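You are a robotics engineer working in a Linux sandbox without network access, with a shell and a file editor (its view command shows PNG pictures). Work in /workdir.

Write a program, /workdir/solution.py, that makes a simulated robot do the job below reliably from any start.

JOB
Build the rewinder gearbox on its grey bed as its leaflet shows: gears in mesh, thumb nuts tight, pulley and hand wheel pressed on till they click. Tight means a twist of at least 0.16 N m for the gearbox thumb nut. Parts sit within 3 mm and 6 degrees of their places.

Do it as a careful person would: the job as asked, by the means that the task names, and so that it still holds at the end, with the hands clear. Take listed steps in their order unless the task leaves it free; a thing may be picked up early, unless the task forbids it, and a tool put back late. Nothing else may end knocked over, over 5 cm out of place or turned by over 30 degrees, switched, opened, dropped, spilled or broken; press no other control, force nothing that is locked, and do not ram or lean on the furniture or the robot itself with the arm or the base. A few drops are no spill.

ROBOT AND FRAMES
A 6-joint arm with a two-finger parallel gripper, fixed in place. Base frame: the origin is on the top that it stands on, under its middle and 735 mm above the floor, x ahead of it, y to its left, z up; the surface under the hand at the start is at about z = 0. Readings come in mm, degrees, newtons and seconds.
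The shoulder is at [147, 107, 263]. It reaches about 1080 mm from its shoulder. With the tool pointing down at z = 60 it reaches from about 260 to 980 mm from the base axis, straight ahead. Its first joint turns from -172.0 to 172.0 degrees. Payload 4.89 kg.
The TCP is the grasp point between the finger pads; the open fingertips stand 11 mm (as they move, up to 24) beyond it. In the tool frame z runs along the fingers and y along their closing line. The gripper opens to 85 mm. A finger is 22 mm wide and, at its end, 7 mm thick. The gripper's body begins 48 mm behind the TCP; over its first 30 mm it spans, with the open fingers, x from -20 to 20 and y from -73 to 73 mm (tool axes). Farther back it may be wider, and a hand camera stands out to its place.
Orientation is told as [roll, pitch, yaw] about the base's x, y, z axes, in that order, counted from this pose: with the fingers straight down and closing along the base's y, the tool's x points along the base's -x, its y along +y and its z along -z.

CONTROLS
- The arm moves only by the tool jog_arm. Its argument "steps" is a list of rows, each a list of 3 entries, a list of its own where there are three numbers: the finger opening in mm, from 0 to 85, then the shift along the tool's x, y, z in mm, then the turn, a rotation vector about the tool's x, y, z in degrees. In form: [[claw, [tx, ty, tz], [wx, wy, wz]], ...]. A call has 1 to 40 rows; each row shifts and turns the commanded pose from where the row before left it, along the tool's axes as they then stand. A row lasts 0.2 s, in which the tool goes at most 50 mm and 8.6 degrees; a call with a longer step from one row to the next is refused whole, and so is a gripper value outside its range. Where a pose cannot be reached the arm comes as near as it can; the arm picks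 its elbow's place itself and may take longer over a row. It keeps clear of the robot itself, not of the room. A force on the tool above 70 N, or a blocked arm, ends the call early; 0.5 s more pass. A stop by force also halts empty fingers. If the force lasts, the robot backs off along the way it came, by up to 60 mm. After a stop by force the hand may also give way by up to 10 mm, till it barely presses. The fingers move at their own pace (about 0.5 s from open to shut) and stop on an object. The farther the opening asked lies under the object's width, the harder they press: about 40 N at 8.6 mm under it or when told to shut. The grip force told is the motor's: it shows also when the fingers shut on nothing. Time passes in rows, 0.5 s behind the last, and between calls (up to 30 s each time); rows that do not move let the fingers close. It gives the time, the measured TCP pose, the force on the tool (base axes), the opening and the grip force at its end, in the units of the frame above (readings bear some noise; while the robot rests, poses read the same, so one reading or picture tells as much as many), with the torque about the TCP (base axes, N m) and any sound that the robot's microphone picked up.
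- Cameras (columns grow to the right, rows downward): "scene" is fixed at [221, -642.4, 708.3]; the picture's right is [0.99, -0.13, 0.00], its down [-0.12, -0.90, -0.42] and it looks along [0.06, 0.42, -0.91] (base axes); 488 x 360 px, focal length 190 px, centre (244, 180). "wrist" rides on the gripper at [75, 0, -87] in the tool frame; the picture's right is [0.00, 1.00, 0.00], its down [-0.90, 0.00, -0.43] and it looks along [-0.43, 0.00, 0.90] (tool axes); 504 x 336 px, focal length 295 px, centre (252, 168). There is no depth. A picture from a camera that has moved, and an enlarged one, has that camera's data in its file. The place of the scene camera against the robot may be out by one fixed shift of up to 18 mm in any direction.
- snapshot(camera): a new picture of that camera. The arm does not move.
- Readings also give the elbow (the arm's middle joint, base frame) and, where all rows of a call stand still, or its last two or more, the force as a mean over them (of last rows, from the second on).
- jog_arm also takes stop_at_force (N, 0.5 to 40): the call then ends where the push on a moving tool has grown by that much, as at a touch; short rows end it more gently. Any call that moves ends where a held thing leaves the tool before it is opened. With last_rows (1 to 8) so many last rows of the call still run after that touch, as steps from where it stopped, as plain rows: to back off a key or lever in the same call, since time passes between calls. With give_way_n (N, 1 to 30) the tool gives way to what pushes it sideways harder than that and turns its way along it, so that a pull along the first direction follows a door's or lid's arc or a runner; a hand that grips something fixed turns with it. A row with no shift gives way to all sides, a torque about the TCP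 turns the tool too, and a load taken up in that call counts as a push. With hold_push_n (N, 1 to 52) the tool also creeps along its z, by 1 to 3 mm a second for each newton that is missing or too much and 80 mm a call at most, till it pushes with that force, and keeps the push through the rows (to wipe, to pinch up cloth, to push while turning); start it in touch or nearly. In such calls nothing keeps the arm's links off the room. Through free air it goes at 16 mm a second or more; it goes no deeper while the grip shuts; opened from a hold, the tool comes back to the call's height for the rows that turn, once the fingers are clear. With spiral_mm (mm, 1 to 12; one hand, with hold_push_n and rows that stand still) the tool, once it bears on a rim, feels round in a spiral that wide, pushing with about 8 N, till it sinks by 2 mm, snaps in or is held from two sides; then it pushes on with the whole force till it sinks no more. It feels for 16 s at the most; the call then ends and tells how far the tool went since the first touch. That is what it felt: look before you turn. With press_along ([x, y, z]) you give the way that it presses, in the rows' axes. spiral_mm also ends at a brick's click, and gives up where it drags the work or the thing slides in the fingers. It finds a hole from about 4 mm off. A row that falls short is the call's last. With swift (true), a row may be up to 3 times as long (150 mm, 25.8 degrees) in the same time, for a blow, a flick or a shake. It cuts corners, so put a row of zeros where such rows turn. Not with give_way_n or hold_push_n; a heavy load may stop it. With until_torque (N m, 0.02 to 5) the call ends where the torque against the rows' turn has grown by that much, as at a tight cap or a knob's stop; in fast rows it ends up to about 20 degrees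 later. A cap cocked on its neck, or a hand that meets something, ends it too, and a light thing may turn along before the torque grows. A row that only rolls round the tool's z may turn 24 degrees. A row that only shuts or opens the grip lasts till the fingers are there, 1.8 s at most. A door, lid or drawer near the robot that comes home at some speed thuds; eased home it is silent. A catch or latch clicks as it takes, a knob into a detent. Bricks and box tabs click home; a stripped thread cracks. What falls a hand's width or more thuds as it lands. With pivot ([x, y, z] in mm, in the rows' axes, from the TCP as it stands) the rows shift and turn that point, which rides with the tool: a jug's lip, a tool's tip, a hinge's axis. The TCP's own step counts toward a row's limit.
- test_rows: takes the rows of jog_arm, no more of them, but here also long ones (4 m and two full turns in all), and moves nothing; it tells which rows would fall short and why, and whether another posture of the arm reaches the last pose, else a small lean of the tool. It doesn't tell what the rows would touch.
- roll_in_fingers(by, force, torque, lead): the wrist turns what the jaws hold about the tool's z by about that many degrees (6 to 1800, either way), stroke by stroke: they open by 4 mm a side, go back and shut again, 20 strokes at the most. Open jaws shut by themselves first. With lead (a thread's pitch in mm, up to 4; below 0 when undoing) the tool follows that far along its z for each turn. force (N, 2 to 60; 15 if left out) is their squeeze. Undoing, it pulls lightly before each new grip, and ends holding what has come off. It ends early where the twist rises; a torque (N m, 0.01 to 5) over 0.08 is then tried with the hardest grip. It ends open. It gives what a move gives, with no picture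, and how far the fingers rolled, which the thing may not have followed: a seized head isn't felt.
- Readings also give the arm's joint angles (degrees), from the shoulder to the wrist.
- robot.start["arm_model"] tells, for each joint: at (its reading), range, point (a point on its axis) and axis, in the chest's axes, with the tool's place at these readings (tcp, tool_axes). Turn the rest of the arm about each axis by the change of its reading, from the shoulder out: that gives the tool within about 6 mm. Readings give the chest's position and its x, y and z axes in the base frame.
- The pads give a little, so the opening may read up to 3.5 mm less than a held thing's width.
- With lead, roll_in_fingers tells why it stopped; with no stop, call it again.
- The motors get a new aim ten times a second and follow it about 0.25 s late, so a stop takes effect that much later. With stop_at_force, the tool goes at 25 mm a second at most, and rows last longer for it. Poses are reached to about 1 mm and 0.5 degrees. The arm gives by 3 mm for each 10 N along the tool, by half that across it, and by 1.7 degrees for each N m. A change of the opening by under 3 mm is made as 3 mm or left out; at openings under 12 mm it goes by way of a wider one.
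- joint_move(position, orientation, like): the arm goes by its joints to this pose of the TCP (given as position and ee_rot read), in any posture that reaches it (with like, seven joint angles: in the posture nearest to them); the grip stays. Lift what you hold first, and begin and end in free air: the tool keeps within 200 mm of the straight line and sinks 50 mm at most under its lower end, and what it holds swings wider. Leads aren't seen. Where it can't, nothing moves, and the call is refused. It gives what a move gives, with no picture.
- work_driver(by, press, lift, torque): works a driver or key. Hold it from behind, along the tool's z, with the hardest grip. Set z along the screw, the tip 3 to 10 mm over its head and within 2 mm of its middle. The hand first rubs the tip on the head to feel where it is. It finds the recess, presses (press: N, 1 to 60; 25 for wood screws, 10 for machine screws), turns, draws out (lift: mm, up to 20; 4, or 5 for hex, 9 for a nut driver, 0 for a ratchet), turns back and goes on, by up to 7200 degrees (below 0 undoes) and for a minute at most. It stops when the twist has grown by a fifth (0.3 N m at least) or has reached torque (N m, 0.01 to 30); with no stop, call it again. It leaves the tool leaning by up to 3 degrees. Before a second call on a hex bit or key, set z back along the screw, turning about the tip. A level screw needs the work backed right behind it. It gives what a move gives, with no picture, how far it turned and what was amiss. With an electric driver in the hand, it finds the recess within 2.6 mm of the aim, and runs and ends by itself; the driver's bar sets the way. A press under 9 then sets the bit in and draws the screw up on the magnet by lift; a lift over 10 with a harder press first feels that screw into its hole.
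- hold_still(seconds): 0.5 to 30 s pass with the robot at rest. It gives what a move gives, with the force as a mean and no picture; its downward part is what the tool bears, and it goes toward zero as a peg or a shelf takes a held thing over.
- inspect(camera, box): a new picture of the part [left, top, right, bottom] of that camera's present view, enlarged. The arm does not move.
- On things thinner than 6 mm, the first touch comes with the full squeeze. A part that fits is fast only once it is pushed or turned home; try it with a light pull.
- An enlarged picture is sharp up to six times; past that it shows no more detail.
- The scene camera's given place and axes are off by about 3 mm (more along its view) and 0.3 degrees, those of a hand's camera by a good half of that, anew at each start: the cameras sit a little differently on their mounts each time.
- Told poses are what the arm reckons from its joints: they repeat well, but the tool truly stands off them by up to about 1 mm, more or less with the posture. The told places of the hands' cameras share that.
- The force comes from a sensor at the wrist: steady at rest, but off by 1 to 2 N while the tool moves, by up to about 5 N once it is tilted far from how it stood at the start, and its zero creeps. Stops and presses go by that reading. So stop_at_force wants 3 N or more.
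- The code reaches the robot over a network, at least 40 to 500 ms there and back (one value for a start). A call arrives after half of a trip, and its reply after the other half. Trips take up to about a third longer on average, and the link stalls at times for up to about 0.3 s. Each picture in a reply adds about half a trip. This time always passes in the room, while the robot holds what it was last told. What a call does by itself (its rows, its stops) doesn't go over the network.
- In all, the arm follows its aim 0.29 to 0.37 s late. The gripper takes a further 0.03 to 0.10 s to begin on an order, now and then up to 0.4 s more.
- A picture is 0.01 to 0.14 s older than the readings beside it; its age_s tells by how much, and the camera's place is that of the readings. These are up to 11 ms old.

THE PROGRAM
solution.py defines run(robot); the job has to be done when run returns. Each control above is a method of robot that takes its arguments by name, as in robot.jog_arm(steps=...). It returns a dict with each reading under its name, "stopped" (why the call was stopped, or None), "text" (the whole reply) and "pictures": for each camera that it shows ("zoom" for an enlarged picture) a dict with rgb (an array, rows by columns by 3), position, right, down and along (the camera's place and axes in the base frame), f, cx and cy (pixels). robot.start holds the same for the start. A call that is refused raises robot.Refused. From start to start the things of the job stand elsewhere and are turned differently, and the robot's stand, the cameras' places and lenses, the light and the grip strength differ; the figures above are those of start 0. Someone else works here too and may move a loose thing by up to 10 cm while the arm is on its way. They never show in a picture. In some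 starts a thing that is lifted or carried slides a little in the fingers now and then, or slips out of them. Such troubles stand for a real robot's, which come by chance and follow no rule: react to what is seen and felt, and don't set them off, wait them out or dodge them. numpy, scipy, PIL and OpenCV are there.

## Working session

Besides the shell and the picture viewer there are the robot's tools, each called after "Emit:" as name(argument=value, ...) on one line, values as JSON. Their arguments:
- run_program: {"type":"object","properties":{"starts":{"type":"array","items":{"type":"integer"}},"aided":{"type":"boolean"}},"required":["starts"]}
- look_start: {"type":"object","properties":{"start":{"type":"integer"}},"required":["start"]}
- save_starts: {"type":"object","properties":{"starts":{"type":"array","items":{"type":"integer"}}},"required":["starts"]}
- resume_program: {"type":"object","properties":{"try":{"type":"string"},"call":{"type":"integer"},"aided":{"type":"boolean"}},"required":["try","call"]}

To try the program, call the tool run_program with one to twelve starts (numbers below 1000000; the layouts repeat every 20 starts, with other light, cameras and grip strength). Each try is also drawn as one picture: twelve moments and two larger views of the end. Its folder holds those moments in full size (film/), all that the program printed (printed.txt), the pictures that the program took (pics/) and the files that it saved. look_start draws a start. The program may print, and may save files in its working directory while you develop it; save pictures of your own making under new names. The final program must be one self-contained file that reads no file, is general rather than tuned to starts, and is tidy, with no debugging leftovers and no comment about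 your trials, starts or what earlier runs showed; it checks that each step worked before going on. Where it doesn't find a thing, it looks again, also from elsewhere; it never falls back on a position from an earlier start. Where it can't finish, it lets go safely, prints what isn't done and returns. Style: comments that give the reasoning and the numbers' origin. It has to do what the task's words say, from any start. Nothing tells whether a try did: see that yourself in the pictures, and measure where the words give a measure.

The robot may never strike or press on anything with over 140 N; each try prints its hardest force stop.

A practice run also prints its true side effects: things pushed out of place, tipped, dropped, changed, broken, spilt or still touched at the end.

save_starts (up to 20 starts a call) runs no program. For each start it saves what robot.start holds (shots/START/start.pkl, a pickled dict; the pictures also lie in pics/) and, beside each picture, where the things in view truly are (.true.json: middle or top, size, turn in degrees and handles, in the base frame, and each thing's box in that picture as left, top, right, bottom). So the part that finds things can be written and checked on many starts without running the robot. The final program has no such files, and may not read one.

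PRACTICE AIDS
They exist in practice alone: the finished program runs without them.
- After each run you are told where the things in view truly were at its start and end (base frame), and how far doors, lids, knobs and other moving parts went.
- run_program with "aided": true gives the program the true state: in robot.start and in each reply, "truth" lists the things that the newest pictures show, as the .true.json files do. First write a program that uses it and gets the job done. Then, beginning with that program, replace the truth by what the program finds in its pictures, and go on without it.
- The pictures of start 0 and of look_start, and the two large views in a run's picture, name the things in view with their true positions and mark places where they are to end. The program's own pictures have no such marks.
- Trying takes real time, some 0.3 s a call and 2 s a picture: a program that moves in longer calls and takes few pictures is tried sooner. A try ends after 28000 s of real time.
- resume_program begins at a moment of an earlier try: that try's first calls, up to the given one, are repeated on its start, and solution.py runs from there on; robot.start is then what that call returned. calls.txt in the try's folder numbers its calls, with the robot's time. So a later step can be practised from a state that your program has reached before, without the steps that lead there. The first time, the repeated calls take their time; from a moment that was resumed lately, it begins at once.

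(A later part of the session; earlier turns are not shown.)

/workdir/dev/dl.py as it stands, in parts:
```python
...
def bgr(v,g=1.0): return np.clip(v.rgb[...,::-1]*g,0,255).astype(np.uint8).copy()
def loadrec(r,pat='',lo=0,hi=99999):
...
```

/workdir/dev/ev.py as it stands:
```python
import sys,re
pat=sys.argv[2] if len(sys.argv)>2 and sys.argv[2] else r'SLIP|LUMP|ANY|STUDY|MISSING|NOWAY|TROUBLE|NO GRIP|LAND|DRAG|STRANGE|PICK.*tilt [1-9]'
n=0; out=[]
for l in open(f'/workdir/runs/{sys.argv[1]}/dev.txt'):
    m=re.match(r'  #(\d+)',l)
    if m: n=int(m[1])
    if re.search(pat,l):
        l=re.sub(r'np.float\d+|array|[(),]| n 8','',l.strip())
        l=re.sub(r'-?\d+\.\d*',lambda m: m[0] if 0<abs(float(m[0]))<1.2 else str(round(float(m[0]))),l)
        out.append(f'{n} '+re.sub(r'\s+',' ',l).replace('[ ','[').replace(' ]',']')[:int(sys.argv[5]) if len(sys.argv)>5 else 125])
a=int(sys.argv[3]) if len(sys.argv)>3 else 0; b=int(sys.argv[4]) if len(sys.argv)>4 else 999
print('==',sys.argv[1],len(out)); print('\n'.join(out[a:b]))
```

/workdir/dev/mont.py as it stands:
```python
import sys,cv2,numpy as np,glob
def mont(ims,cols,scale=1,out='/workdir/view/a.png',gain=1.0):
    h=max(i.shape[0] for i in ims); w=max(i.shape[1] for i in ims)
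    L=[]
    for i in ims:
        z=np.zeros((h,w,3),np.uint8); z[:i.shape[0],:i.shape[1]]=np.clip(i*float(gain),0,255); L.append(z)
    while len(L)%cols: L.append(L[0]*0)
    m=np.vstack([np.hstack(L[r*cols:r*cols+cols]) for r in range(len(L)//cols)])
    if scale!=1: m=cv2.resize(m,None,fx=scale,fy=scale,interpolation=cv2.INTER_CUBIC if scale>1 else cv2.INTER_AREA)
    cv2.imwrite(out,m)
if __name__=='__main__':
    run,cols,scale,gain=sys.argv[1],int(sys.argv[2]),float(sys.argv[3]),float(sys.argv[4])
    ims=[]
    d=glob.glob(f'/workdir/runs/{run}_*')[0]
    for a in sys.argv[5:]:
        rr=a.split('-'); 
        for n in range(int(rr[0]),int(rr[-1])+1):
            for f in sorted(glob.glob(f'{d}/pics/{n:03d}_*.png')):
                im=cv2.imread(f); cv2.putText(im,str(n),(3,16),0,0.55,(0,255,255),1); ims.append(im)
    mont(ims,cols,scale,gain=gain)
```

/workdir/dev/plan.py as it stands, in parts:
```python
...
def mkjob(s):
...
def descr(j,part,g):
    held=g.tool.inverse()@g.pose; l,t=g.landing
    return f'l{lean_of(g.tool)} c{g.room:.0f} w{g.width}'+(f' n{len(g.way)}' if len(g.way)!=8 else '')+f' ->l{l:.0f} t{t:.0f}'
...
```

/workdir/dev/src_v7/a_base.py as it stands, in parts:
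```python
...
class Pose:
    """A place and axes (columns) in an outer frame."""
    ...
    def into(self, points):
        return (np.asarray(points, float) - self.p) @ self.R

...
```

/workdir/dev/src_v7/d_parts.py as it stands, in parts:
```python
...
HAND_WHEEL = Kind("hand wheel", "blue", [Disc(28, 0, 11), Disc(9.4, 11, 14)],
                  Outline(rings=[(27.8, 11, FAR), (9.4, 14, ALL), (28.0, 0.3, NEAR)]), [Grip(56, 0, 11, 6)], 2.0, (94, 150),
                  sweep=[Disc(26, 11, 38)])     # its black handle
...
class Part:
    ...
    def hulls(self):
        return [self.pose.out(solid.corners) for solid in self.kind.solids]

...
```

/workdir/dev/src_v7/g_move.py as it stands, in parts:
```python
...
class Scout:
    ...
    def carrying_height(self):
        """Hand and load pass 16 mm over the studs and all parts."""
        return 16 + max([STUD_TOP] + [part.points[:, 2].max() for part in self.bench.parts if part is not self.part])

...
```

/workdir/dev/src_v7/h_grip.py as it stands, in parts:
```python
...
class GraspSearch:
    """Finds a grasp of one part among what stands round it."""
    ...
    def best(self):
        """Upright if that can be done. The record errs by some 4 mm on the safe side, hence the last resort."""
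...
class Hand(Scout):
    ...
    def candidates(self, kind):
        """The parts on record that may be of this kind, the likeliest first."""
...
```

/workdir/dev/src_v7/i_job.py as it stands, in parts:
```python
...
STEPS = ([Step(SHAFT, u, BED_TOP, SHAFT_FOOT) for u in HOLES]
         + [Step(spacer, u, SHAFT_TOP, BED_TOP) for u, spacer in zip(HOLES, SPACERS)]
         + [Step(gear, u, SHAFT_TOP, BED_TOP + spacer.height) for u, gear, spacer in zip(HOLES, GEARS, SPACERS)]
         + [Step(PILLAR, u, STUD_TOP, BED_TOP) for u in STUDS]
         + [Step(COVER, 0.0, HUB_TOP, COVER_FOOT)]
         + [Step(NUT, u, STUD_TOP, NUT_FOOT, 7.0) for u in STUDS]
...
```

Emit:
run_program(starts=[20,21,22,23,24,25,26,27,28,29,30,31])

```text
start 20: the program ran to its end; ended at 1049 s after 635 calls; force stops 0; side effects: none; picture: runs/034_start20/film.png
truly, at the start (base frame, mm): purple gear wheel middle [677.0, -606.0, 31.0], turned 49.0 degrees; green gear wheel middle [338.0, -111.0, 10.0], turned -48.0 degrees; steel shaft middle [471.0, -235.0, 40.0], turned -17.0 degrees; long gear spacer middle [156.0, -459.0, 14.0], turned -164.0 degrees; yellow gear wheel middle [763.0, -530.0, 10.0], turned 40.0 degrees; steel shaft middle [504.0, -245.0, 40.0], turned -17.0 degrees; orange gear wheel middle [384.0, -25.0, 16.0], turned -109.0 degrees; cover pillar middle [683.0, -460.0, 25.0], turned -88.0 degrees; cover pillar middle [540.0, -615.0, 25.0], turned 13.0 degrees; gearbox cover middle [409.0, -528.0, 4.0], turned -70.0 degrees; gearbox thumb nut middle [479.0, -443.0, 7.0], turned 23.0 degrees; belt pulley middle [619.0, -326.0, 7.0], turned 21.0 degrees; hand wheel middle [599.0, -675.0, 19.0], turned 119.0 degrees; gearbox leaflet middle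 [686.0, -181.0, 133.0], turned -44.0 degrees; filament carton middle [297.0, 177.0, 35.0], turned -47.0 degrees; shaft rack middle [455.0, -230.0, 10.0], turned -17.0 degrees
truly, at the end (base frame, mm): purple gear wheel middle [485.0, -336.0, 61.0], turned 40.0 degrees; steel shaft middle [536.0, -387.0, 42.0], turned -15.0 degrees; green gear wheel middle [510.0, -362.0, 50.0], turned -41.0 degrees; steel shaft middle [510.0, -362.0, 42.0], turned -13.0 degrees; yellow gear wheel middle [536.0, -387.0, 60.0], turned 43.0 degrees; orange gear wheel middle [561.0, -413.0, 76.0], turned -166.0 degrees; gearbox cover middle [523.0, -375.0, 75.0], turned -45.0 degrees; gearbox thumb nut middle [594.0, -445.0, 86.0], turned -111.0 degrees; belt pulley middle [485.0, -336.0, 88.0], turned 22.0 degrees; hand wheel middle [561.0, -413.0, 100.0], turned 127.0 degrees; gearbox leaflet middle [678.0, -177.0, 133.0], turned -45.0 degrees
truly, parts that move: brown flat box lid flap turns from 90 (shut) to 0 (open) degrees: 0 at the start, 0 to 0 on the way, 0 at the end
done

start 21: the program ran to its end; ended at 1648 s after 827 calls; force stops 0; side effects: none; picture: runs/034_start21/film.png
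truly, at the start (base frame, mm): steel shaft middle [478.0, -23.0, 40.0], turned -50.0 degrees; short gear spacer middle [703.0, -259.0, 4.0], turned 175.0 degrees; purple gear wheel middle [418.0, -376.0, 31.0], turned -115.0 degrees; steel shaft middle [500.0, -49.0, 40.0], turned -50.0 degrees; medium gear spacer middle [293.0, -189.0, 9.0], turned 115.0 degrees; green gear wheel middle [535.0, 50.0, 10.0], turned 109.0 degrees; steel shaft middle [522.0, -75.0, 40.0], turned -50.0 degrees; long gear spacer middle [767.0, -252.0, 14.0], turned 54.0 degrees; yellow gear wheel middle [745.0, -419.0, 10.0], turned 9.0 degrees; steel shaft middle [544.0, -101.0, 40.0], turned -50.0 degrees; extra long gear spacer middle [329.0, -86.0, 19.0], turned -147.0 degrees; orange gear wheel middle [461.0, -170.0, 16.0], turned 158.0 degrees; cover pillar middle [846.0, -382.0, 25.0], turned -138.0 degrees; cover pillar middle [812.0, -306.0, 25.0], turned 143.0 degrees; gearbox cover middle [490.0, -299.0, 4.0], turned 135.0 degrees; gearbox thumb nut middle [610.0, -414.0, 7.0], turned 174.0 degrees
truly, at the end (base frame, mm): purple gear wheel middle [591.0, -230.0, 61.0], turned -79.0 degrees; steel shaft middle [642.0, -281.0, 42.0], turned -82.0 degrees; medium gear spacer middle [616.0, -256.0, 31.0], turned 151.0 degrees; green gear wheel middle [616.0, -255.0, 50.0], turned 76.0 degrees; steel shaft middle [616.0, -255.0, 42.0], turned -58.0 degrees; long gear spacer middle [642.0, -281.0, 36.0], turned 56.0 degrees; yellow gear wheel middle [642.0, -281.0, 60.0], turned -31.0 degrees; extra long gear spacer middle [667.0, -306.0, 41.0], turned -28.0 degrees; orange gear wheel middle [667.0, -307.0, 76.0], turned 170.0 degrees; cover pillar middle [559.0, -197.0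, 47.0], turned -129.0 degrees; cover pillar middle [700.0, -339.0, 47.0], turned 130.0 degrees; gearbox cover middle [629.0, -269.0, 75.0], turned 135.0 degrees; gearbox thumb nut middle [700.0, -339.0, 86.0], turned -176.0 degrees; gearbox thumb nut middle [558.0, -198.0, 86.0], turned -166.0 degrees; belt pulley middle [591.0, -230.0, 88.0], turned -35.0 degrees; hand wheel middle [1077.0, -263.0, 19.0], turned 157.0 degrees
truly, parts that move: brown flat box lid flap turns from 90 (shut) to 0 (open) degrees: 0 at the start, 0 to 0 on the way, 0 at the end
Unfinished('no hand wheel could be found and picked up')

start 22: the program ran to its end; ended at 1252 s after 651 calls; force stops 0; side effects: none; picture: runs/034_start22/film.png
truly, at the start (base frame, mm): steel shaft middle [323.0, -113.0, 40.0], turned -37.0 degrees; short gear spacer middle [460.0, -224.0, 4.0], turned -60.0 degrees; purple gear wheel middle [729.0, -635.0, 31.0], turned 55.0 degrees; steel shaft middle [350.0, -134.0, 40.0], turned -37.0 degrees; medium gear spacer middle [323.0, -358.0, 9.0], turned 126.0 degrees; green gear wheel middle [253.0, -395.0, 10.0], turned -52.0 degrees; steel shaft middle [378.0, -154.0, 40.0], turned -37.0 degrees; long gear spacer middle [290.0, -342.0, 14.0], turned 117.0 degrees; yellow gear wheel middle [863.0, -433.0, 10.0], turned 83.0 degrees; steel shaft middle [405.0, -174.0, 40.0], turned -37.0 degrees; extra long gear spacer middle [297.0, -272.0, 19.0], turned 68.0 degrees; orange gear wheel middle [257.0, -65.0, 16.0], turned 160.0 degrees; cover pillar middle [634.0, -576.0, 25.0], turned 93.0 degrees; cover pillar middle [569.0, -579.0, 25.0], turned 132.0 degrees; gearbox cover middle [429.0, -480.0, 4.0], turned -25.0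 degrees; gearbox thumb nut middle [661.0, -708.0, 7.0], turned 101.0 degrees
truly, at the end (base frame, mm): purple gear wheel middle [485.0, -336.0, 61.0], turned 157.0 degrees; steel shaft middle [535.0, -387.0, 42.0], turned -33.0 degrees; green gear wheel middle [510.0, -362.0, 50.0], turned -13.0 degrees; steel shaft middle [510.0, -362.0, 42.0], turned -34.0 degrees; yellow gear wheel middle [535.0, -387.0, 60.0], turned 12.0 degrees; orange gear wheel middle [560.0, -413.0, 76.0], turned 62.0 degrees; gearbox cover middle [522.0, -375.0, 75.0], turned -45.0 degrees; gearbox thumb nut middle [593.0, -445.0, 86.0], turned 57.0 degrees; belt pulley middle [485.0, -336.0, 88.0], turned -45.0 degrees; hand wheel middle [560.0, -413.0, 100.0], turned 4.0 degrees; gearbox leaflet middle [695.0, -201.0, 133.0], turned -49.0 degrees; shaft rack middle [364.0, -144.0, 10.0], turned -37.0 degrees
done

start 23: the program ran to its end; ended at 1027 s after 632 calls; force stops 0; side effects: none; picture: runs/034_start23/film.png
truly, at the start (base frame, mm): short gear spacer middle [741.0, -397.0, 4.0], turned 22.0 degrees; purple gear wheel middle [689.0, -572.0, 31.0], turned -104.0 degrees; medium gear spacer middle [269.0, -234.0, 9.0], turned -1.0 degrees; green gear wheel middle [357.0, -392.0, 10.0], turned 61.0 degrees; long gear spacer middle [626.0, -233.0, 14.0], turned -146.0 degrees; yellow gear wheel middle [520.0, -616.0, 10.0], turned -57.0 degrees; extra long gear spacer middle [581.0, -156.0, 19.0], turned 144.0 degrees; orange gear wheel middle [308.0, -67.0, 16.0], turned -45.0 degrees; cover pillar middle [785.0, -560.0, 25.0], turned -49.0 degrees; cover pillar middle [621.0, -183.0, 25.0], turned 34.0 degrees; gearbox cover middle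 [459.0, -321.0, 4.0], turned -49.0 degrees; gearbox thumb nut middle [440.0, -418.0, 7.0], turned 67.0 degrees; gearbox thumb nut middle [737.0, -334.0, 7.0], turned 66.0 degrees; belt pulley middle [753.0, -492.0, 7.0], turned 176.0 degrees; hand wheel middle [904.0, -365.0, 19.0], turned 118.0 degrees; gearbox leaflet middle [727.0, -99.0, 133.0], turned -44.0 degrees
truly, at the end (base frame, mm): purple gear wheel middle [556.0, -266.0, 61.0], turned -93.0 degrees; steel shaft middle [606.0, -316.0, 42.0], turned -58.0 degrees; green gear wheel middle [581.0, -291.0, 50.0], turned 85.0 degrees; steel shaft middle [581.0, -291.0, 42.0], turned -61.0 degrees; yellow gear wheel middle [606.0, -316.0, 60.0], turned -35.0 degrees; orange gear wheel middle [632.0, -342.0, 76.0], turned -124.0 degrees; gearbox cover middle [594.0, -304.0, 75.0], turned -45.0 degrees; gearbox thumb nut middle [664.0, -374.0, 86.0], turned 91.0 degrees; gearbox thumb nut middle [523.0, -233.0, 86.0], turned -139.0 degrees; belt pulley middle [556.0, -266.0, 88.0], turned 178.0 degrees; hand wheel middle [632.0, -342.0, 100.0], turned 80.0 degrees; shaft rack middle [438.0, -133.0, 10.0], turned -62.0 degrees; gearbox leaflet middle [727.0, -99.0, 133.0], turned -44.0 degrees
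done

start 24: the program ran to its end; ended at 1269 s after 683 calls; force stops 0; side effects: none; picture: runs/034_start24/film.png
truly, at the start (base frame, mm): steel shaft middle [467.0, -140.0, 40.0], turned -30.0 degrees; short gear spacer middle [397.0, -296.0, 4.0], turned 121.0 degrees; purple gear wheel middle [819.0, -575.0, 31.0], turned 110.0 degrees; steel shaft middle [497.0, -157.0, 40.0], turned -30.0 degrees; medium gear spacer middle [446.0, -364.0, 9.0], turned 32.0 degrees; green gear wheel middle [326.0, -364.0, 10.0], turned 74.0 degrees; long gear spacer middle [422.0, -176.0, 14.0], turned -73.0 degrees; yellow gear wheel middle [919.0, -399.0, 10.0], turned -114.0 degrees; extra long gear spacer middle [237.0, -210.0, 19.0], turned -24.0 degrees; orange gear wheel middle [186.0, -168.0, 16.0], turned 123.0 degrees; cover pillar middle [704.0, -565.0, 25.0], turned 11.0 degrees; cover pillar middle [544.0, -498.0, 25.0], turned 138.0 degrees; gearbox cover middle [430.0, -537.0, 4.0], turned -8.0 degrees; gearbox thumb nut middle [608.0, -708.0, 7.0], turned 94.0 degrees; gearbox thumb nut middle [670.0, -534.0, 7.0], turned -107.0 degrees; belt pulley middle [714.0, -375.0, 7.0], turned -117.0 degrees
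truly, at the end (base frame, mm): purple gear wheel middle [520.0, -302.0, 61.0], turned -149.0 degrees; steel shaft middle [571.0, -352.0, 42.0], turned -34.0 degrees; green gear wheel middle [546.0, -327.0, 50.0], turned 97.0 degrees; steel shaft middle [546.0, -327.0, 42.0], turned -34.0 degrees; yellow gear wheel middle [571.0, -352.0, 60.0], turned -70.0 degrees; orange gear wheel middle [597.0, -378.0, 76.0], turned -121.0 degrees; gearbox cover middle [559.0, -340.0, 75.0], turned -45.0 degrees; gearbox thumb nut middle [629.0, -410.0, 86.0], turned 122.0 degrees; belt pulley middle [520.0, -302.0, 88.0], turned -125.0 degrees; hand wheel middle [597.0, -378.0, 100.0], turned 161.0 degrees; shaft rack middle [512.0, -165.0, 10.0], turned -30.0 degrees; gearbox leaflet middle [705.0, -140.0, 133.0], turned -46.0 degrees
done

start 25: the program ran to its end; ended at 1218 s after 645 calls; force stops 0; side effects: none; picture: runs/034_start25/film.png
truly, at the start (base frame, mm): steel shaft middle [414.0, -129.0, 40.0], turned -33.0 degrees; short gear spacer middle [379.0, -185.0, 4.0], turned -69.0 degrees; purple gear wheel middle [510.0, -517.0, 31.0], turned -162.0 degrees; steel shaft middle [442.0, -148.0, 40.0], turned -33.0 degrees; medium gear spacer middle [448.0, -63.0, 9.0], turned -70.0 degrees; green gear wheel middle [311.0, -218.0, 10.0], turned -60.0 degrees; steel shaft middle [471.0, -166.0, 40.0], turned -33.0 degrees; long gear spacer middle [340.0, -133.0, 14.0], turned -26.0 degrees; yellow gear wheel middle [678.0, -551.0, 10.0], turned 117.0 degrees; steel shaft middle [499.0, -185.0, 40.0], turned -33.0 degrees; extra long gear spacer middle [394.0, -267.0, 19.0], turned -45.0 degrees; orange gear wheel middle [267.0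, -120.0, 16.0], turned 31.0 degrees; cover pillar middle [640.0, -498.0, 25.0], turned -40.0 degrees; cover pillar middle [524.0, -241.0, 25.0], turned 66.0 degrees; gearbox cover middle [297.0, -460.0, 4.0], turned -26.0 degrees; gearbox thumb nut middle [700.0, -454.0, 7.0], turned 53.0 degrees
truly, at the end (base frame, mm): purple gear wheel middle [520.0, -301.0, 61.0], turned -148.0 degrees; steel shaft middle [571.0, -352.0, 42.0], turned -34.0 degrees; green gear wheel middle [545.0, -326.0, 50.0], turned -40.0 degrees; steel shaft middle [545.0, -326.0, 42.0], turned -33.0 degrees; yellow gear wheel middle [571.0, -352.0, 60.0], turned 120.0 degrees; orange gear wheel middle [597.0, -377.0, 76.0], turned 143.0 degrees; cover pillar middle [629.0, -409.0, 47.0], turned -35.0 degrees; cover pillar middle [487.0, -269.0, 47.0], turned 123.0 degrees; gearbox cover middle [558.0, -339.0, 75.0], turned -45.0 degrees; gearbox thumb nut middle [629.0, -410.0, 86.0], turned 98.0 degrees; gearbox thumb nut middle [488.0, -268.0, 86.0], turned -16.0 degrees; belt pulley middle [520.0, -301.0, 88.0], turned -156.0 degrees; hand wheel middle [597.0, -377.0, 100.0], turned 4.0 degrees; gearbox leaflet middle [712.0, -184.0, 133.0], turned -45.0 degrees; shaft rack middle [456.0, -157.0, 10.0], turned -33.0 degrees
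done

start 26: the program ran to its end; ended at 1094 s after 645 calls; force stops 1, the hardest at 70 N; side effects: none; picture: runs/034_start26/film.png
truly, at the start (base frame, mm): steel shaft middle [407.0, -26.0, 40.0], turned -24.0 degrees; short gear spacer middle [367.0, -218.0, 4.0], turned 152.0 degrees; purple gear wheel middle [818.0, -258.0, 31.0], turned -54.0 degrees; steel shaft middle [438.0, -40.0, 40.0], turned -24.0 degrees; medium gear spacer middle [548.0, -37.0, 9.0], turned -157.0 degrees; green gear wheel middle [520.0, -195.0, 10.0], turned -113.0 degrees; steel shaft middle [469.0, -54.0, 40.0], turned -24.0 degrees; long gear spacer middle [340.0, -181.0, 14.0], turned -31.0 degrees; yellow gear wheel middle [877.0, -522.0, 10.0], turned 55.0 degrees; steel shaft middle [500.0, -68.0, 40.0], turned -24.0 degrees; extra long gear spacer middle [530.0, 128.0, 19.0], turned 9.0 degrees; orange gear wheel middle [575.0, 52.0, 16.0], turned 30.0 degrees; cover pillar middle [874.0, -381.0, 25.0], turned 157.0 degrees; cover pillar middle [839.0, -470.0, 25.0], turned -159.0 degrees; gearbox cover middle [559.0, -505.0, 4.0], turned 148.0 degrees; gearbox thumb nut middle [618.0, -83.0, 7.0], turned 129.0 degrees
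truly, at the end (base frame, mm): purple gear wheel middle [627.0, -195.0, 61.0], turned -59.0 degrees; steel shaft middle [677.0, -246.0, 42.0], turned -24.0 degrees; green gear wheel middle [652.0, -220.0, 50.0], turned -113.0 degrees; steel shaft middle [652.0, -221.0, 42.0], turned -27.0 degrees; yellow gear wheel middle [678.0, -246.0, 60.0], turned 170.0 degrees; orange gear wheel middle [703.0, -272.0, 76.0], turned 12.0 degrees; cover pillar middle [594.0, -162.0, 47.0], turned 157.0 degrees; cover pillar middle [736.0, -304.0, 47.0], turned -168.0 degrees; gearbox cover middle [665.0, -234.0, 75.0], turned 135.0 degrees; gearbox thumb nut middle [594.0, -163.0, 86.0], turned 135.0 degrees; gearbox thumb nut middle [735.0, -304.0, 86.0], turned 96.0 degrees; belt pulley middle [627.0, -195.0, 88.0], turned 84.0 degrees; hand wheel middle [703.0, -272.0, 100.0], turned -24.0 degrees; gearbox leaflet middle [847.0, -69.0, 133.0], turned -43.0 degrees; shaft rack middle [454.0, -47.0, 10.0], turned -24.0 degrees
done

start 27: the program ran to its end; ended at 1227 s after 619 calls; force stops 0; side effects: none; picture: runs/034_start27/film.png
truly, at the start (base frame, mm): steel shaft middle [374.0, -114.0, 40.0], turned -48.0 degrees; purple gear wheel middle [647.0, -530.0, 31.0], turned -152.0 degrees; steel shaft middle [397.0, -139.0, 40.0], turned -48.0 degrees; medium gear spacer middle [351.0, -390.0, 9.0], turned 20.0 degrees; green gear wheel middle [239.0, -264.0, 10.0], turned -141.0 degrees; steel shaft middle [420.0, -164.0, 40.0], turned -48.0 degrees; long gear spacer middle [370.0, -20.0, 14.0], turned 105.0 degrees; yellow gear wheel middle [560.0, -624.0, 10.0], turned -49.0 degrees; steel shaft middle [442.0, -190.0, 40.0],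 turned -48.0 degrees; extra long gear spacer middle [380.0, -373.0, 19.0], turned -44.0 degrees; orange gear wheel middle [249.0, -109.0, 16.0], turned -178.0 degrees; cover pillar middle [561.0, -338.0, 25.0], turned -20.0 degrees; cover pillar middle [478.0, -465.0, 25.0], turned 57.0 degrees; gearbox cover middle [345.0, -554.0, 4.0], turned -141.0 degrees; gearbox thumb nut middle [520.0, -265.0, 7.0], turned -19.0 degrees; gearbox thumb nut middle [540.0, -536.0, 7.0], turned -22.0 degrees
truly, at the end (base frame, mm): purple gear wheel middle [485.0, -337.0, 61.0], turned -164.0 degrees; steel shaft middle [536.0, -387.0, 42.0], turned -38.0 degrees; green gear wheel middle [510.0, -362.0, 50.0], turned -105.0 degrees; steel shaft middle [510.0, -362.0, 42.0], turned -45.0 degrees; yellow gear wheel middle [536.0, -387.0, 60.0], turned -31.0 degrees; orange gear wheel middle [561.0, -413.0, 76.0], turned -83.0 degrees; gearbox cover middle [523.0, -375.0, 75.0], turned -45.0 degrees; gearbox thumb nut middle [594.0, -445.0, 86.0], turned 39.0 degrees; gearbox thumb nut middle [452.0, -304.0, 86.0], turned -3.0 degrees; belt pulley middle [485.0, -337.0, 88.0], turned -52.0 degrees; hand wheel middle [561.0, -413.0, 100.0], turned -65.0 degrees; gearbox leaflet middle [659.0, -179.0, 133.0], turned -48.0 degrees; shaft rack middle [408.0, -152.0, 10.0], turned -48.0 degrees
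done

start 28: the program ran to its end; ended at 1129 s after 657 calls; force stops 0; side effects: none; picture: runs/034_start28/film.png
truly, at the start (base frame, mm): purple gear wheel middle [445.0, -597.0, 31.0], turned -114.0 degrees; green gear wheel middle [404.0, 7.0, 10.0], turned 136.0 degrees; yellow gear wheel middle [741.0, -532.0, 10.0], turned -50.0 degrees; extra long gear spacer middle [312.0, -321.0, 19.0], turned -166.0 degrees; orange gear wheel middle [242.0, -261.0, 16.0], turned -179.0 degrees; cover pillar middle [584.0, -220.0, 25.0], turned 65.0 degrees; cover pillar middle [660.0, -304.0, 25.0], turned 146.0 degrees; gearbox cover middle [442.0, -458.0, 4.0], turned 26.0 degrees; gearbox thumb nut middle [695.0, -467.0, 7.0], turned -112.0 degrees; gearbox thumb nut middle [820.0, -439.0, 7.0], turned 65.0 degrees; belt pulley middle [580.0, -565.0, 7.0], turned -114.0 degrees; hand wheel middle [719.0, -381.0, 19.0], turned -170.0 degrees; gearbox leaflet middle [773.0, -187.0, 133.0], turned -43.0 degrees; shaft rack middle [406.0, -254.0, 10.0], turned -79.0 degrees
truly, at the end (base frame, mm): purple gear wheel middle [520.0, -301.0, 61.0], turned -90.0 degrees; steel shaft middle [571.0, -352.0, 42.0], turned -65.0 degrees; green gear wheel middle [546.0, -326.0, 50.0], turned 97.0 degrees; steel shaft middle [546.0, -326.0, 42.0], turned -58.0 degrees; yellow gear wheel middle [571.0, -352.0, 60.0], turned -44.0 degrees; orange gear wheel middle [596.0, -377.0, 76.0], turned -149.0 degrees; cover pillar middle [629.0, -410.0, 47.0], turned 59.0 degrees; gearbox cover middle [559.0, -339.0, 75.0], turned -45.0 degrees; gearbox thumb nut middle [488.0, -268.0, 86.0], turned -57.0 degrees; gearbox thumb nut middle [629.0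, -410.0, 86.0], turned 95.0 degrees; belt pulley middle [520.0, -301.0, 88.0], turned -104.0 degrees; hand wheel middle [596.0, -377.0, 100.0], turned -171.0 degrees; shaft rack middle [406.0, -254.0, 10.0], turned -79.0 degrees; gearbox leaflet middle [773.0, -187.0, 133.0], turned -43.0 degrees
done

start 29: the program ran to its end; ended at 1455 s after 783 calls; force stops 0; side effects: none; picture: runs/034_start29/film.png
truly, at the start (base frame, mm): steel shaft middle [874.0, -368.0, 40.0], turned 176.0 degrees; short gear spacer middle [676.0, -351.0, 4.0], turned -166.0 degrees; purple gear wheel middle [271.0, -292.0, 31.0], turned -29.0 degrees; steel shaft middle [840.0, -365.0, 40.0], turned 176.0 degrees; medium gear spacer middle [834.0, -115.0, 9.0], turned -34.0 degrees; green gear wheel middle [676.0, -61.0, 10.0], turned 55.0 degrees; steel shaft middle [806.0, -363.0, 40.0], turned 176.0 degrees; long gear spacer middle [822.0, -460.0, 14.0], turned -32.0 degrees; yellow gear wheel middle [415.0, -380.0, 10.0], turned -120.0 degrees; steel shaft middle [772.0, -361.0, 40.0], turned 176.0 degrees; extra long gear spacer middle [894.0, -151.0, 19.0], turned -20.0 degrees; orange gear wheel middle [790.0, -237.0, 16.0], turned -5.0 degrees; cover pillar middle [627.0, -403.0, 25.0], turned 118.0 degrees; cover pillar middle [294.0, -518.0, 25.0], turned 105.0 degrees; gearbox cover middle [397.0, -28.0, 4.0], turned 152.0 degrees; gearbox thumb nut middle [154.0, -347.0, 7.0], turned -85.0 degrees
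truly, at the end (base frame, mm): purple gear wheel middle [619.0, -305.0, 61.0], turned 3.0 degrees; steel shaft middle [583.0, -305.0, 42.0], turned -176.0 degrees; green gear wheel middle [583.0, -305.0, 50.0], turned 74.0 degrees; steel shaft middle [547.0, -305.0, 42.0], turned -179.0 degrees; yellow gear wheel middle [548.0, -305.0, 60.0], turned -68.0 degrees; orange gear wheel middle [511.0, -305.0, 76.0], turned 18.0 degrees; cover pillar middle [665.0, -305.0, 47.0], turned 136.0 degrees; cover pillar middle [465.0, -305.0, 47.0], turned -148.0 degrees; gearbox cover middle [565.0, -305.0, 75.0], turned 180.0 degrees; gearbox thumb nut middle [665.0, -305.0, 86.0], turned 14.0 degrees; gearbox thumb nut middle [465.0, -305.0, 86.0], turned -32.0 degrees; belt pulley middle [619.0, -305.0, 88.0], turned 61.0 degrees; hand wheel middle [511.0, -305.0, 100.0], turned 52.0 degrees; gearbox leaflet middle [548.0, -544.0, 133.0], turned 180.0 degrees; shaft rack middle [823.0, -364.0, 10.0], turned 176.0 degrees
done

start 30: the program ran to its end; ended at 1080 s after 594 calls; force stops 0; side effects: none; picture: runs/034_start30/film.png
truly, at the start (base frame, mm): short gear spacer middle [529.0, -209.0, 4.0], turned -120.0 degrees; purple gear wheel middle [601.0, -359.0, 31.0], turned -103.0 degrees; medium gear spacer middle [369.0, -373.0, 9.0], turned 15.0 degrees; green gear wheel middle [451.0, -73.0, 10.0], turned -21.0 degrees; yellow gear wheel middle [818.0, -456.0, 10.0], turned -93.0 degrees; orange gear wheel middle [769.0, -201.0, 16.0], turned 98.0 degrees; cover pillar middle [515.0, -145.0, 25.0], turned 176.0 degrees; cover pillar middle [576.0, -288.0, 25.0], turned -62.0 degrees; gearbox cover middle [442.0, -252.0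, 4.0], turned -40.0 degrees; gearbox thumb nut middle [535.0, -442.0, 7.0], turned 46.0 degrees; gearbox thumb nut middle [763.0, -553.0, 7.0], turned -168.0 degrees; belt pulley middle [869.0, -386.0, 7.0], turned -13.0 degrees; hand wheel middle [622.0, -614.0, 19.0], turned 110.0 degrees
truly, at the end (base frame, mm): purple gear wheel middle [626.0, -195.0, 61.0], turned -89.0 degrees; steel shaft middle [677.0, -246.0, 42.0], turned -50.0 degrees; green gear wheel middle [651.0, -221.0, 50.0], turned -26.0 degrees; steel shaft middle [651.0, -221.0, 42.0], turned -45.0 degrees; yellow gear wheel middle [677.0, -246.0, 60.0], turned -82.0 degrees; orange gear wheel middle [702.0, -272.0, 76.0], turned 91.0 degrees; cover pillar middle [594.0, -163.0, 47.0], turned -176.0 degrees; gearbox cover middle [664.0, -233.0, 75.0], turned -45.0 degrees; gearbox thumb nut middle [735.0, -304.0, 86.0], turned 69.0 degrees; gearbox thumb nut middle [594.0, -162.0, 86.0], turned -170.0 degrees; belt pulley middle [626.0, -195.0, 88.0], turned -24.0 degrees; hand wheel middle [702.0, -272.0, 100.0], turned 141.0 degrees; gearbox leaflet middle [834.0, -38.0, 133.0], turned -46.0 degrees; shaft rack middle [565.0, -2.0, 10.0], turned -32.0 degrees
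done

start 31: the program ran to its end; ended at 1097 s after 629 calls; force stops 0; side effects: none; picture: runs/034_start31/film.png
truly, at the start (base frame, mm): steel shaft middle [504.0, 19.0, 40.0], turned -67.0 degrees; purple gear wheel middle [847.0, -347.0, 31.0], turned -25.0 degrees; steel shaft middle [517.0, -13.0, 40.0], turned -67.0 degrees; medium gear spacer middle [485.0, -104.0, 9.0], turned -35.0 degrees; green gear wheel middle [638.0, -326.0, 10.0], turned -36.0 degrees; steel shaft middle [530.0, -44.0, 40.0], turned -67.0 degrees; long gear spacer middle [739.0, -198.0, 14.0], turned 108.0 degrees; yellow gear wheel middle [776.0, -434.0, 10.0], turned -56.0 degrees; steel shaft middle [543.0, -75.0, 40.0], turned -67.0 degrees; extra long gear spacer middle [493.0, -220.0, 19.0], turned -54.0 degrees; orange gear wheel middle [284.0, -258.0, 16.0], turned 52.0 degrees; cover pillar middle [933.0, -400.0, 25.0], turned -111.0 degrees; cover pillar middle [874.0, -424.0, 25.0], turned -49.0 degrees; gearbox cover middle [427.0, -281.0, 4.0], turned 137.0 degrees; gearbox thumb nut middle [559.0, -296.0, 7.0], turned -151.0 degrees; gearbox thumb nut middle [541.0, -413.0, 7.0], turned -97.0 degrees
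truly, at the end (base frame, mm): purple gear wheel middle [626.0, -195.0, 61.0], turned -30.0 degrees; steel shaft middle [677.0, -246.0, 42.0], turned -69.0 degrees; green gear wheel middle [652.0, -221.0, 50.0], turned -38.0 degrees; steel shaft middle [652.0, -220.0, 42.0], turned -70.0 degrees; yellow gear wheel middle [677.0, -246.0, 60.0], turned -49.0 degrees; orange gear wheel middle [703.0, -272.0, 76.0], turned 93.0 degrees; cover pillar middle [594.0, -162.0, 47.0], turned -10.0 degrees; cover pillar middle [735.0, -304.0, 47.0], turned -56.0 degrees; gearbox cover middle [664.0, -233.0, 75.0], turned 135.0 degrees; gearbox thumb nut middle [594.0, -162.0, 86.0], turned -142.0 degrees; gearbox thumb nut middle [735.0, -304.0, 86.0], turned -86.0 degrees; belt pulley middle [626.0, -195.0, 88.0], turned -27.0 degrees; hand wheel middle [703.0, -272.0, 100.0], turned 65.0 degrees; shaft rack middle [523.0, -28.0, 10.0], turned -67.0 degrees; gearbox leaflet middle [831.0, -44.0, 133.0], turned -49.0 degrees
done
```

```bash
cd /workdir; for s in 20 21 22 23 24 25 26 27 28 29 30 31; do python dev/ev.py 034_start$s 'SLIP|NO GRIP|NOWAY|DRAG|TROUBLE|MISSING|STRANGE' 0 30 70 | tr '\n' '|'; echo; done; python dev/ev.py 034_start21 'PICK hand|NO GRIP|NOWAY|DRAG|TROUBLE|MISSING|STRANGE|LAND hand|SLIP' 0 40 130; grep -m1 -B3 "passed its limit" runs/034_start26/dev.txt | cut -c1-260
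```

```text
== 034_start20 1|528 STRANGE|
== 034_start21 6|603 NO GRIP|603 MISSING|615 MISSING|682 MISSING|750 MISSING|817 MISSING|
== 034_start22 0||
== 034_start23 1|521 MISSING|
== 034_start24 0||
== 034_start25 0||
== 034_start26 0||
== 034_start27 0||
== 034_start28 1|547 MISSING|
== 034_start29 5|225 NO GRIP|225 MISSING|550 STRANGE|684 STRANGE|722 SLIP hand wheel [265 -382 84]|
== 034_start30 0||
== 034_start31 0||
== 034_start21 7
586 PICK hand wheel [1028 -339 5] tilt 0 lean 32 yaw -173 room 10 w 56
603 NO GRIP
603 MISSING
615 MISSING
682 MISSING
750 MISSING
817 MISSING
  PRESS 34 0.6 [] [-1.5  1.3  3.9]
  #639 jog_arm 2r {'stop_at_force': 40} t=1086 p=[704.0, -272.8, 119.8] rot=[0.2, 0.2, -30.3] F=[-10.9, 7.0, 36.7] T=[0.08, 0.25, 0.03] gap=0.0/32.8 J=[-34, 39, 0, 86, 126, 90, -4] 
  PRESS 40 -0.4 [] [-10.9   7.   36.7]
  #640 jog_arm 10r {'hold_push_n': 52} t=1087 p=[703.6, -272.8, 119.5] rot=[0.2, 0.3, -30.3] F=[-2.0, 1.5, 2.3] T=[-0.07, -0.05, 0.02] gap=0.0/32.9 J=[-34, 39, 0, 86, 126, 90, -4] stopped in row 2: the force on the tool passed its limit at 70 N (the readings a
```

```bash
cd /workdir && grep -E "^  #(58[6-9]|59[0-9]|60[0-4]) |far|near" runs/034_start21/dev.txt | tail -24 | cut -c1-175; grep -E "^  #(63[3-9]|64[0-2]) |PRESS" runs/034_start26/dev.txt | tail -16 | cut -c1-200; echo; grep -h PRESS runs/034_start*/dev.txt | grep -v "PRESS 5 " | awk '{print $2,$3,$4}' | tr '\n' ';'
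```

```text
  near pulley [0.27 0.23 0.  ] [ 671.61 -192.37   -0.53] 0.69
  #564 jog_arm 4r {'stop_at_force': 5} t=1144 p=[670.9, -192.3, 21.3] rot=[0.0, -0.3, 88.1] F=[-0.3, -0.9, 0.5] T=[0.07, -0.07, -0.02] gap=46.0/0.0 J=[-30, 43, 0, 100, 142, 90
  #576 jog_arm 2r {'stop_at_force': 7} t=1162 p=[591.0, -230.0, 105.4] rot=[-0.1, -2.0, -45.1] F=[0.9, -0.6, -0.1] T=[0.11, 0.12, -0.01] gap=33.1/37.0 J=[-37, 28, 0, 111, 141,
  #584 jog_arm 2r {'stop_at_force': 12} t=1174 p=[591.3, -230.4, 119.3] rot=[0.2, -0.1, -45.1] F=[-0.2, -0.9, 2.6] T=[0.12, -0.01, -0.01] gap=0.0/35.6 J=[-37, 27, 0, 109, 136,
  #585 jog_arm 2r {'stop_at_force': 24} t=1176 p=[591.5, -230.7, 118.2] rot=[0.3, -0.2, -45.1] F=[0.1, -0.3, 1.8] T=[0.1, 0.02, -0.02] gap=0.0/36.3 J=[-37, 27, 0, 110, 136, 90
  #586 jog_arm 2r  t=1177 p=[591.5, -230.7, 134.4] rot=[0.3, -0.3, -45.1] F=[-0.5, -1.2, -1.9] T=[0.18, -0.1, -0.03] gap=0.0/24.4 J=[-37, 25, 0, 109, 134, 90, 8] 
  #588 jog_arm 2r  t=1190 p=[591.4, -230.7, 134.4] rot=[0.3, -0.3, -45.1] F=[-0.5, -0.9, -1.9] T=[0.12, -0.1, -0.02] gap=0.0/24.4 J=[-37, 25, 0, 109, 134, 90, 8]  mean force=[
  #589 jog_arm 2r  t=1192 p=[591.4, -230.7, 134.3] rot=[0.3, -0.3, -45.1] F=[-0.3, -0.8, -2.2] T=[0.12, -0.08, -0.03] gap=68.4/0.0 J=[-37, 25, 0, 109, 134, 90, 8]  mean force=
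  #591 jog_arm 29r  t=1200 p=[1022.3, -341.5, 133.5] rot=[0.1, 32.6, -172.8] F=[0.2, -1.5, -2.4] T=[0.2, -0.21, 0.14] gap=68.4/0.1 J=[-32, 79, 0, 18, 124, 70, 146]  mean force
  #592 jog_arm 2r  t=1202 p=[1021.8, -339.2, 133.5] rot=[0.1, 32.6, -172.8] F=[0.2, -1.2, -2.3] T=[0.17, -0.2, 0.1] gap=68.4/0.1 J=[-32, 79, 0, 19, 124, 70, 146] 
  #593 snapshot hand wheel look
  #594 inspect hand wheel look
  far hand wheel [1027.8  -339.7    -0.87] 0.73
  #595 jog_arm 6r  t=1205 p=[1022.2, -339.7, 85.8] rot=[0.1, 32.6, -172.8] F=[0.7, -1.2, -1.3] T=[0.14, -0.06, 0.12] gap=68.4/0.0 J=[-32, 82, 0, 19, 128, 70, 146] 
  #596 inspect hand wheel look
  near hand wheel [ 0.04 -0.01  0.  ] [1027.93 -339.52   -0.87] 0.71
  #597 jog_arm 2r  t=1207 p=[1022.2, -339.7, 85.9] rot=[0.1, 32.6, -172.8] F=[1.0, -1.2, -1.7] T=[0.15, -0.05, 0.13] gap=68.4/0.1 J=[-32, 82, 0, 19, 128, 70, 146] 
  #598 jog_arm 6r {'stop_at_force': 5} t=1211 p=[1021.2, -340.1, 20.0] rot=[-0.3, 32.4, -173.0] F=[-0.2, -1.0, 0.9] T=[0.12, -0.11, 0.13] gap=68.4/0.2 J=[-32, 89, 0, 14, 130, 
  #599 jog_arm 2r  t=1212 p=[1021.2, -340.4, 21.8] rot=[-0.4, 32.4, -173.1] F=[0.3, -1.1, -2.5] T=[0.15, -0.19, 0.1] gap=68.4/0.0 J=[-32, 89, 0, 14, 129, 70, 146] 
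  #600 jog_arm 2r  t=1214 p=[1021.3, -340.8, 23.8] rot=[-0.1, 32.4, -173.5] F=[-1.7, -1.9, 1.9] T=[0.04, -0.25, 0.07] gap=46.8/0.8 J=[-32, 88, 0, 15, 130, 71, 146]  mean force
  #601 jog_arm 2r  t=1216 p=[1021.3, -340.8, 23.8] rot=[0.0, 32.4, -173.5] F=[-0.2, -1.5, -2.3] T=[0.2, -0.24, 0.11] gap=68.4/0.1 J=[-32, 88, 0, 15, 130, 71, 146]  mean force=
  #602 jog_arm 8r  t=1219 p=[1022.7, -339.8, 132.1] rot=[0.0, 32.4, -173.0] F=[0.7, -1.3, -2.7] T=[0.17, -0.18, 0.12] gap=68.4/0.1 J=[-32, 80, 0, 18, 123, 70, 146] 
  #603 jog_arm 2r  t=1220 p=[1021.9, -340.3, 134.2] rot=[0.0, 32.4, -173.0] F=[0.5, -1.4, -2.6] T=[0.17, -0.2, 0.12] gap=68.4/0.1 J=[-32, 79, 0, 18, 124, 70, 146] 
  #604 jog_arm 2r  t=1222 p=[1021.9, -340.3, 134.2] rot=[0.0, 32.4, -173.0] F=[0.3, -1.4, -2.6] T=[0.18, -0.21, 0.12] gap=68.4/0.1 J=[-32, 79, 0, 18, 124, 70, 146]  mean force
  PRESS 12 0.2 [] [-0.9  0.3  3.1]
  PRESS 24 -0.8 ['snap'] [-1.2  0.8  1.9]
  #633 jog_arm 2r  t=1077 p=[703.5, -271.4, 153.4] rot=[0.2, 0.0, -30.4] F=[-0.5, 1.1, -0.2] T=[-0.14, -0.07, -0.02] gap=0.0/33.9 J=[-34, 37, 0, 86, 122, 90, -4]  mean force=[-0.52, 0.81, -0.43]
  #635 jog_arm 8r  t=1079 p=[702.2, -271.9, 136.5] rot=[0.2, 0.1, -30.4] F=[-0.9, 0.4, 0.3] T=[-0.06, -0.13, 0.03] gap=0.0/33.6 J=[-34, 38, 0, 86, 124, 90, -4] 
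  #636 jog_arm 2r {'stop_at_force': 12} t=1081 p=[703.1, -272.2, 120.6] rot=[0.2, 0.1, -30.4] F=[-1.2, 0.5, 1.6] T=[-0.07, -0.14, 0.04] gap=0.0/33.0 J=[-34, 39, 0, 87, 126, 90, -4] stopped in row 1: t
  PRESS 12 0.4 [] [-1.2  0.5  1.6]
  #637 jog_arm 2r {'stop_at_force': 24} t=1083 p=[703.7, -272.3, 120.8] rot=[0.2, 0.1, -30.4] F=[-1.0, 1.1, 1.7] T=[-0.09, -0.06, 0.02] gap=0.0/32.8 J=[-34, 39, 0, 87, 126, 90, -4] stopped in row 2: t
  PRESS 24 0.6 [] [-1.   1.1  1.7]
  #638 jog_arm 2r {'stop_at_force': 34} t=1084 p=[704.0, -272.6, 120.8] rot=[0.2, 0.1, -30.4] F=[-1.5, 1.3, 3.9] T=[-0.1, -0.07, 0.02] gap=0.0/32.5 J=[-34, 39, 0, 86, 126, 90, -4] stopped in row 2: th
  PRESS 34 0.6 [] [-1.5  1.3  3.9]
  #639 jog_arm 2r {'stop_at_force': 40} t=1086 p=[704.0, -272.8, 119.8] rot=[0.2, 0.2, -30.3] F=[-10.9, 7.0, 36.7] T=[0.08, 0.25, 0.03] gap=0.0/32.8 J=[-34, 39, 0, 86, 126, 90, -4] 
  PRESS 40 -0.4 [] [-10.9   7.   36.7]
  #640 jog_arm 10r {'hold_push_n': 52} t=1087 p=[703.6, -272.8, 119.5] rot=[0.2, 0.3, -30.3] F=[-2.0, 1.5, 2.3] T=[-0.07, -0.05, 0.02] gap=0.0/32.9 J=[-34, 39, 0, 86, 126, 90, -4] stopped in row 2: th
  PRESS 52 -0.7 ['snap'] [-2.   1.5  2.3]
  #641 jog_arm 2r  t=1088 p=[703.7, -272.6, 159.8] rot=[0.1, 0.2, -30.3] F=[-1.1, 0.6, -0.3] T=[-0.08, -0.15, 0.0] gap=0.0/33.4 J=[-34, 36, 0, 85, 121, 90, -4]  stops so far=1, the hardest at 70 N
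  #642 jog_arm 2r  t=1089 p=[703.7, -272.6, 160.1] rot=[0.1, 0.2, -30.3] F=[-0.7, 0.7, -0.5] T=[-0.08, -0.1, -0.01] gap=0.0/33.3 J=[-34, 36, 0, 85, 121, 90, -4]  stops so far=1, the hardest at 70 N

12 0.9 [];24 -0.2 ['snap'];12 -0.1 ['snap'];12 1.0 [];24 -0.1 ['snap'];12 0.3 [];24 -0.9 ['snap'];12 0.4 [];24 -0.6 ['snap'];12 1.0 [];24 -0.1 ['snap'];12 -0.0 ['snap'];12 0.2 [];24 -0.7 ['snap'];12 0.1 [];24 -0.8 ['snap'];12 1.1 [];24 0.1 ['snap'];12 0.2 ['snap'];12 0.2 [];24 -0.8 ['snap'];12 0.4 [];24 0.6 [];34 0.6 [];40 -0.4 [];52 -0.7 ['snap'];12 0.4 [];24 -1.2 ['snap'];12 -0.6 ['snap'];12 0.3 [];24 0.2 [];34 -0.9 ['snap'];12 0.4 [];24 -0.8 ['snap'];12 0.5 [];24 -0.1 ['snap'];12 -0.1 ['snap'];12 0.6 [];24 -0.7 ['snap'];12 0.2 [];24 -0.7 ['snap'];12 1.1 [];24 -0.1 ['snap'];12 0.9 [];24 -0.2 ['snap'];
```

```bash
cd /workdir && grep -E "STUDY|LUMP|ANY" runs/034_start21/dev.txt | cut -c1-175; grep -B12 -m1 "NO GRIP" runs/034_start29/dev.txt | grep -E "PICK|near|gap=" | cut -c1-150 | tail -7; python dev/ev.py 034_start29 'PICK|STUDY|NO GRIP|LAND|SLIP|AFTER' 6 12 130; python dev/ev.py 034_start29 'PICK hand|STUDY|NO GRIP|LAND hand|SLIP|AFTER' 0 22 130; python - <<'E'
import sys; sys.path.insert(0,'/workdir/dev')
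from dl import *
d=loadrec('034_start21','',592,620); ims=[]
for v in d['views']:
    ims.append(bgr(v,1.2)); print(v.n,v.tag,v.tool.p)
ims=(ims+[ims[0]*0]*8)[:8]
cv2.imwrite('view/a.png',cv2.resize(np.vstack([np.hstack(ims[:4]),np.hstack(ims[4:8])]),None,fx=0.6,fy=0.6))
E
```

```text
  STUDY hand wheel 0 [np.float64(0.0), np.float64(-0.03), np.float64(-0.03)] [1066.69 -274.56    4.84] free 0.0 [1066.69 -274.56    4.84] 0 []
  STUDY hand wheel 0 [np.float64(0.0), np.float64(-0.03), np.float64(-0.03)] [1065.93 -274.52    4.84] free 0.0 [1065.93 -274.52    4.84] 0 []
  STUDY hand wheel 0 [np.float64(0.0), np.float64(-0.03), np.float64(-0.03)] [1066.01 -274.6     4.84] free 0.0 [1066.01 -274.6     4.84] 0 []
  STUDY hand wheel 0 [np.float64(0.0), np.float64(-0.03), np.float64(-0.03)] [1065.57 -274.4     4.84] free 0.0 [1065.57 -274.4     4.84] 0 []
  near long spacer [-3.5   0.97  0.  ] [ 834.25 -115.53   -0.92] 0.58
  near extra long spacer [ 2.24 -1.45  0.  ] [ 834.25 -115.53   -0.92] 0.35
  #221 jog_arm 2r  t=298 p=[834.0, -115.9, 87.2] rot=[0.0, 0.1, -15.3] F=[0.0, 0.1, 0.5] T=[-0.01, -0.01, -0.01] gap=26.7/0.0 J=[-18, 52, 0, 69, 120, 
  #222 jog_arm 5r {'stop_at_force': 7} t=302 p=[834.6, -114.7, 25.9] rot=[0.0, 0.1, -15.3] F=[-0.2, 0.6, 0.2] T=[-0.1, -0.02, 0.01] gap=26.7/0.2 J=[-1
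  #223 jog_arm 2r  t=303 p=[834.6, -114.7, 25.9] rot=[0.0, 0.1, -15.3] F=[-0.1, 0.8, 0.4] T=[-0.12, -0.02, 0.0] gap=5.1/0.0 J=[-18, 56, 0, 70, 126, 90
  #224 jog_arm 2r  t=305 p=[834.5, -114.7, 25.8] rot=[0.0, 0.1, -15.3] F=[-0.2, 0.7, 0.2] T=[-0.11, -0.03, 0.01] gap=27.3/0.0 J=[-18, 56, 0, 70, 126, 
  #225 jog_arm 8r  t=307 p=[834.0, -115.7, 131.9] rot=[0.0, -0.1, -15.3] F=[-0.7, 0.5, -0.2] T=[-0.06, -0.1, 0.0] gap=27.5/0.1 J=[-18, 48, 0, 67, 116,
== 034_start29 39
186 PICK short spacer [675 -352 4] tilt 0 lean 0 yaw 90 room 2 w 15
211 PICK medium spacer [834 -115 8] tilt 0 lean 0 yaw -15 room 30 w 15
225 NO GRIP
236 PICK medium spacer [783 -162 14] tilt 0 lean 0 yaw -19 room 24 w 15
254 STUDY medium spacer 3 [0.82 0.56] [785 -163 9] free 0.83 [785 -163 9] 1 []
254 PICK medium spacer [785 -163 8] tilt 0 lean 0 yaw -19 room 21 w 15
== 034_start29 10
225 NO GRIP
254 STUDY medium spacer 3 [0.82 0.56] [785 -163 9] free 0.83 [785 -163 9] 1 []
678 PICK hand wheel [174 -216 5] tilt 0 lean 29 yaw -35 room 30 w 56
691 PICK hand wheel [174 -216 5] tilt 0 lean 29 yaw -35 room 29 w 56
703 LAND hand wheel slant 29 lean 29 tilt 0
708 PICK hand wheel [264 -384 5] tilt 0 lean 0 yaw -84 room 30 w 56
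722 SLIP hand wheel [265 -382 84]
739 AFTER [] ['hand wheel' [260 -384 5] 0 0.83]
749 STUDY hand wheel 3 [0.79 0.21 0.41] [260 -383 5] free 0.81 [261 -383 6] 0 []
749 PICK hand wheel [260 -384 5] tilt 0 lean 0 yaw -75 room 30 w 56
593 hand wheel look [1021.8 -339.2  133.5]
594 hand wheel look [1021.8 -339.2  133.5]
596 hand wheel look [1022.2 -339.7   85.8]
608 hand wheel look [ 869.  -291.6  309.8]
611 hand wheel look [ 897.4 -190.3  310.4]
614 hand wheel look [ 828.5 -387.3  310. ]
619 hand wheel study [ 870.  -290.9  310.2]
```

View /workdir/view/a.png

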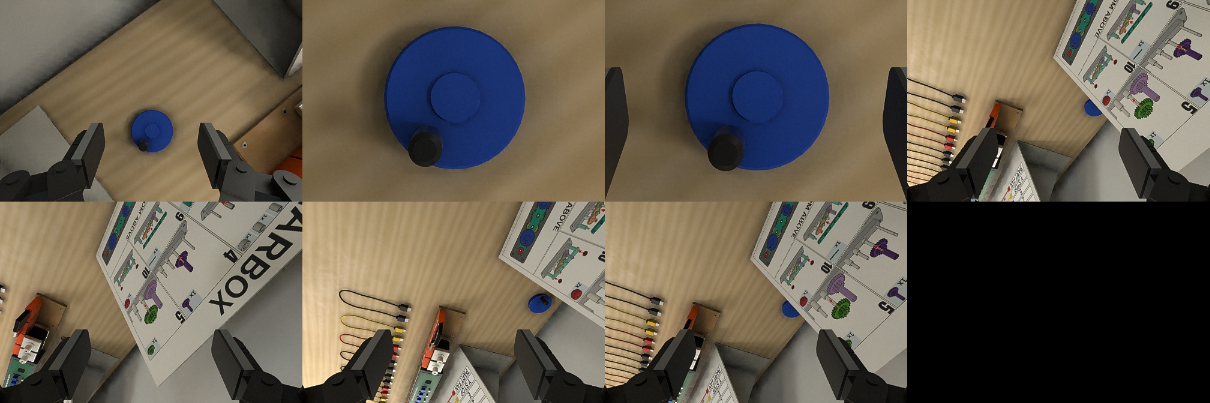

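```bash
cd /workdir && cat > /tmp/t7.py <<'E'
import sys,time; sys.path.insert(0,'/workdir/dev')
from plan import *
j=mkjob(1); B=j.bench
print(B.wall, B.bed.into([1077,-263,0]), B.bed.into(B.hulls[2]).min(0), B.bed.into(B.hulls[2]).max(0))
for st in STEPS[:18]:
    c=j.candidates(st.kind)[0]; c.fitted=True; c.pose=B.bed@Pose([st.u,0,st.seat])
part=j.candidates(HAND_WHEEL)[0]
for p in ([1067,-274,0],[1090,-330,0],[1080,-400,0]):
    part.pose=Pose(p); t=time.time()
    try:
        g=GraspSearch(B,part,j.carrying_height(),j.can_stand).best(); print(p,descr(j,part,g),round(time.time()-t))
    except NoWay: print(p,'noway',round(time.time()-t))
E
python /tmp/t7.py
```

```text
385.00000000000006 [313.5  320.14   0.  ] [-191.99  146.38    0.  ] [235.99 356.51 265.  ]
[1067, -274, 0] noway 39
[1090, -330, 0] noway 30
[1080, -400, 0] noway 32
```

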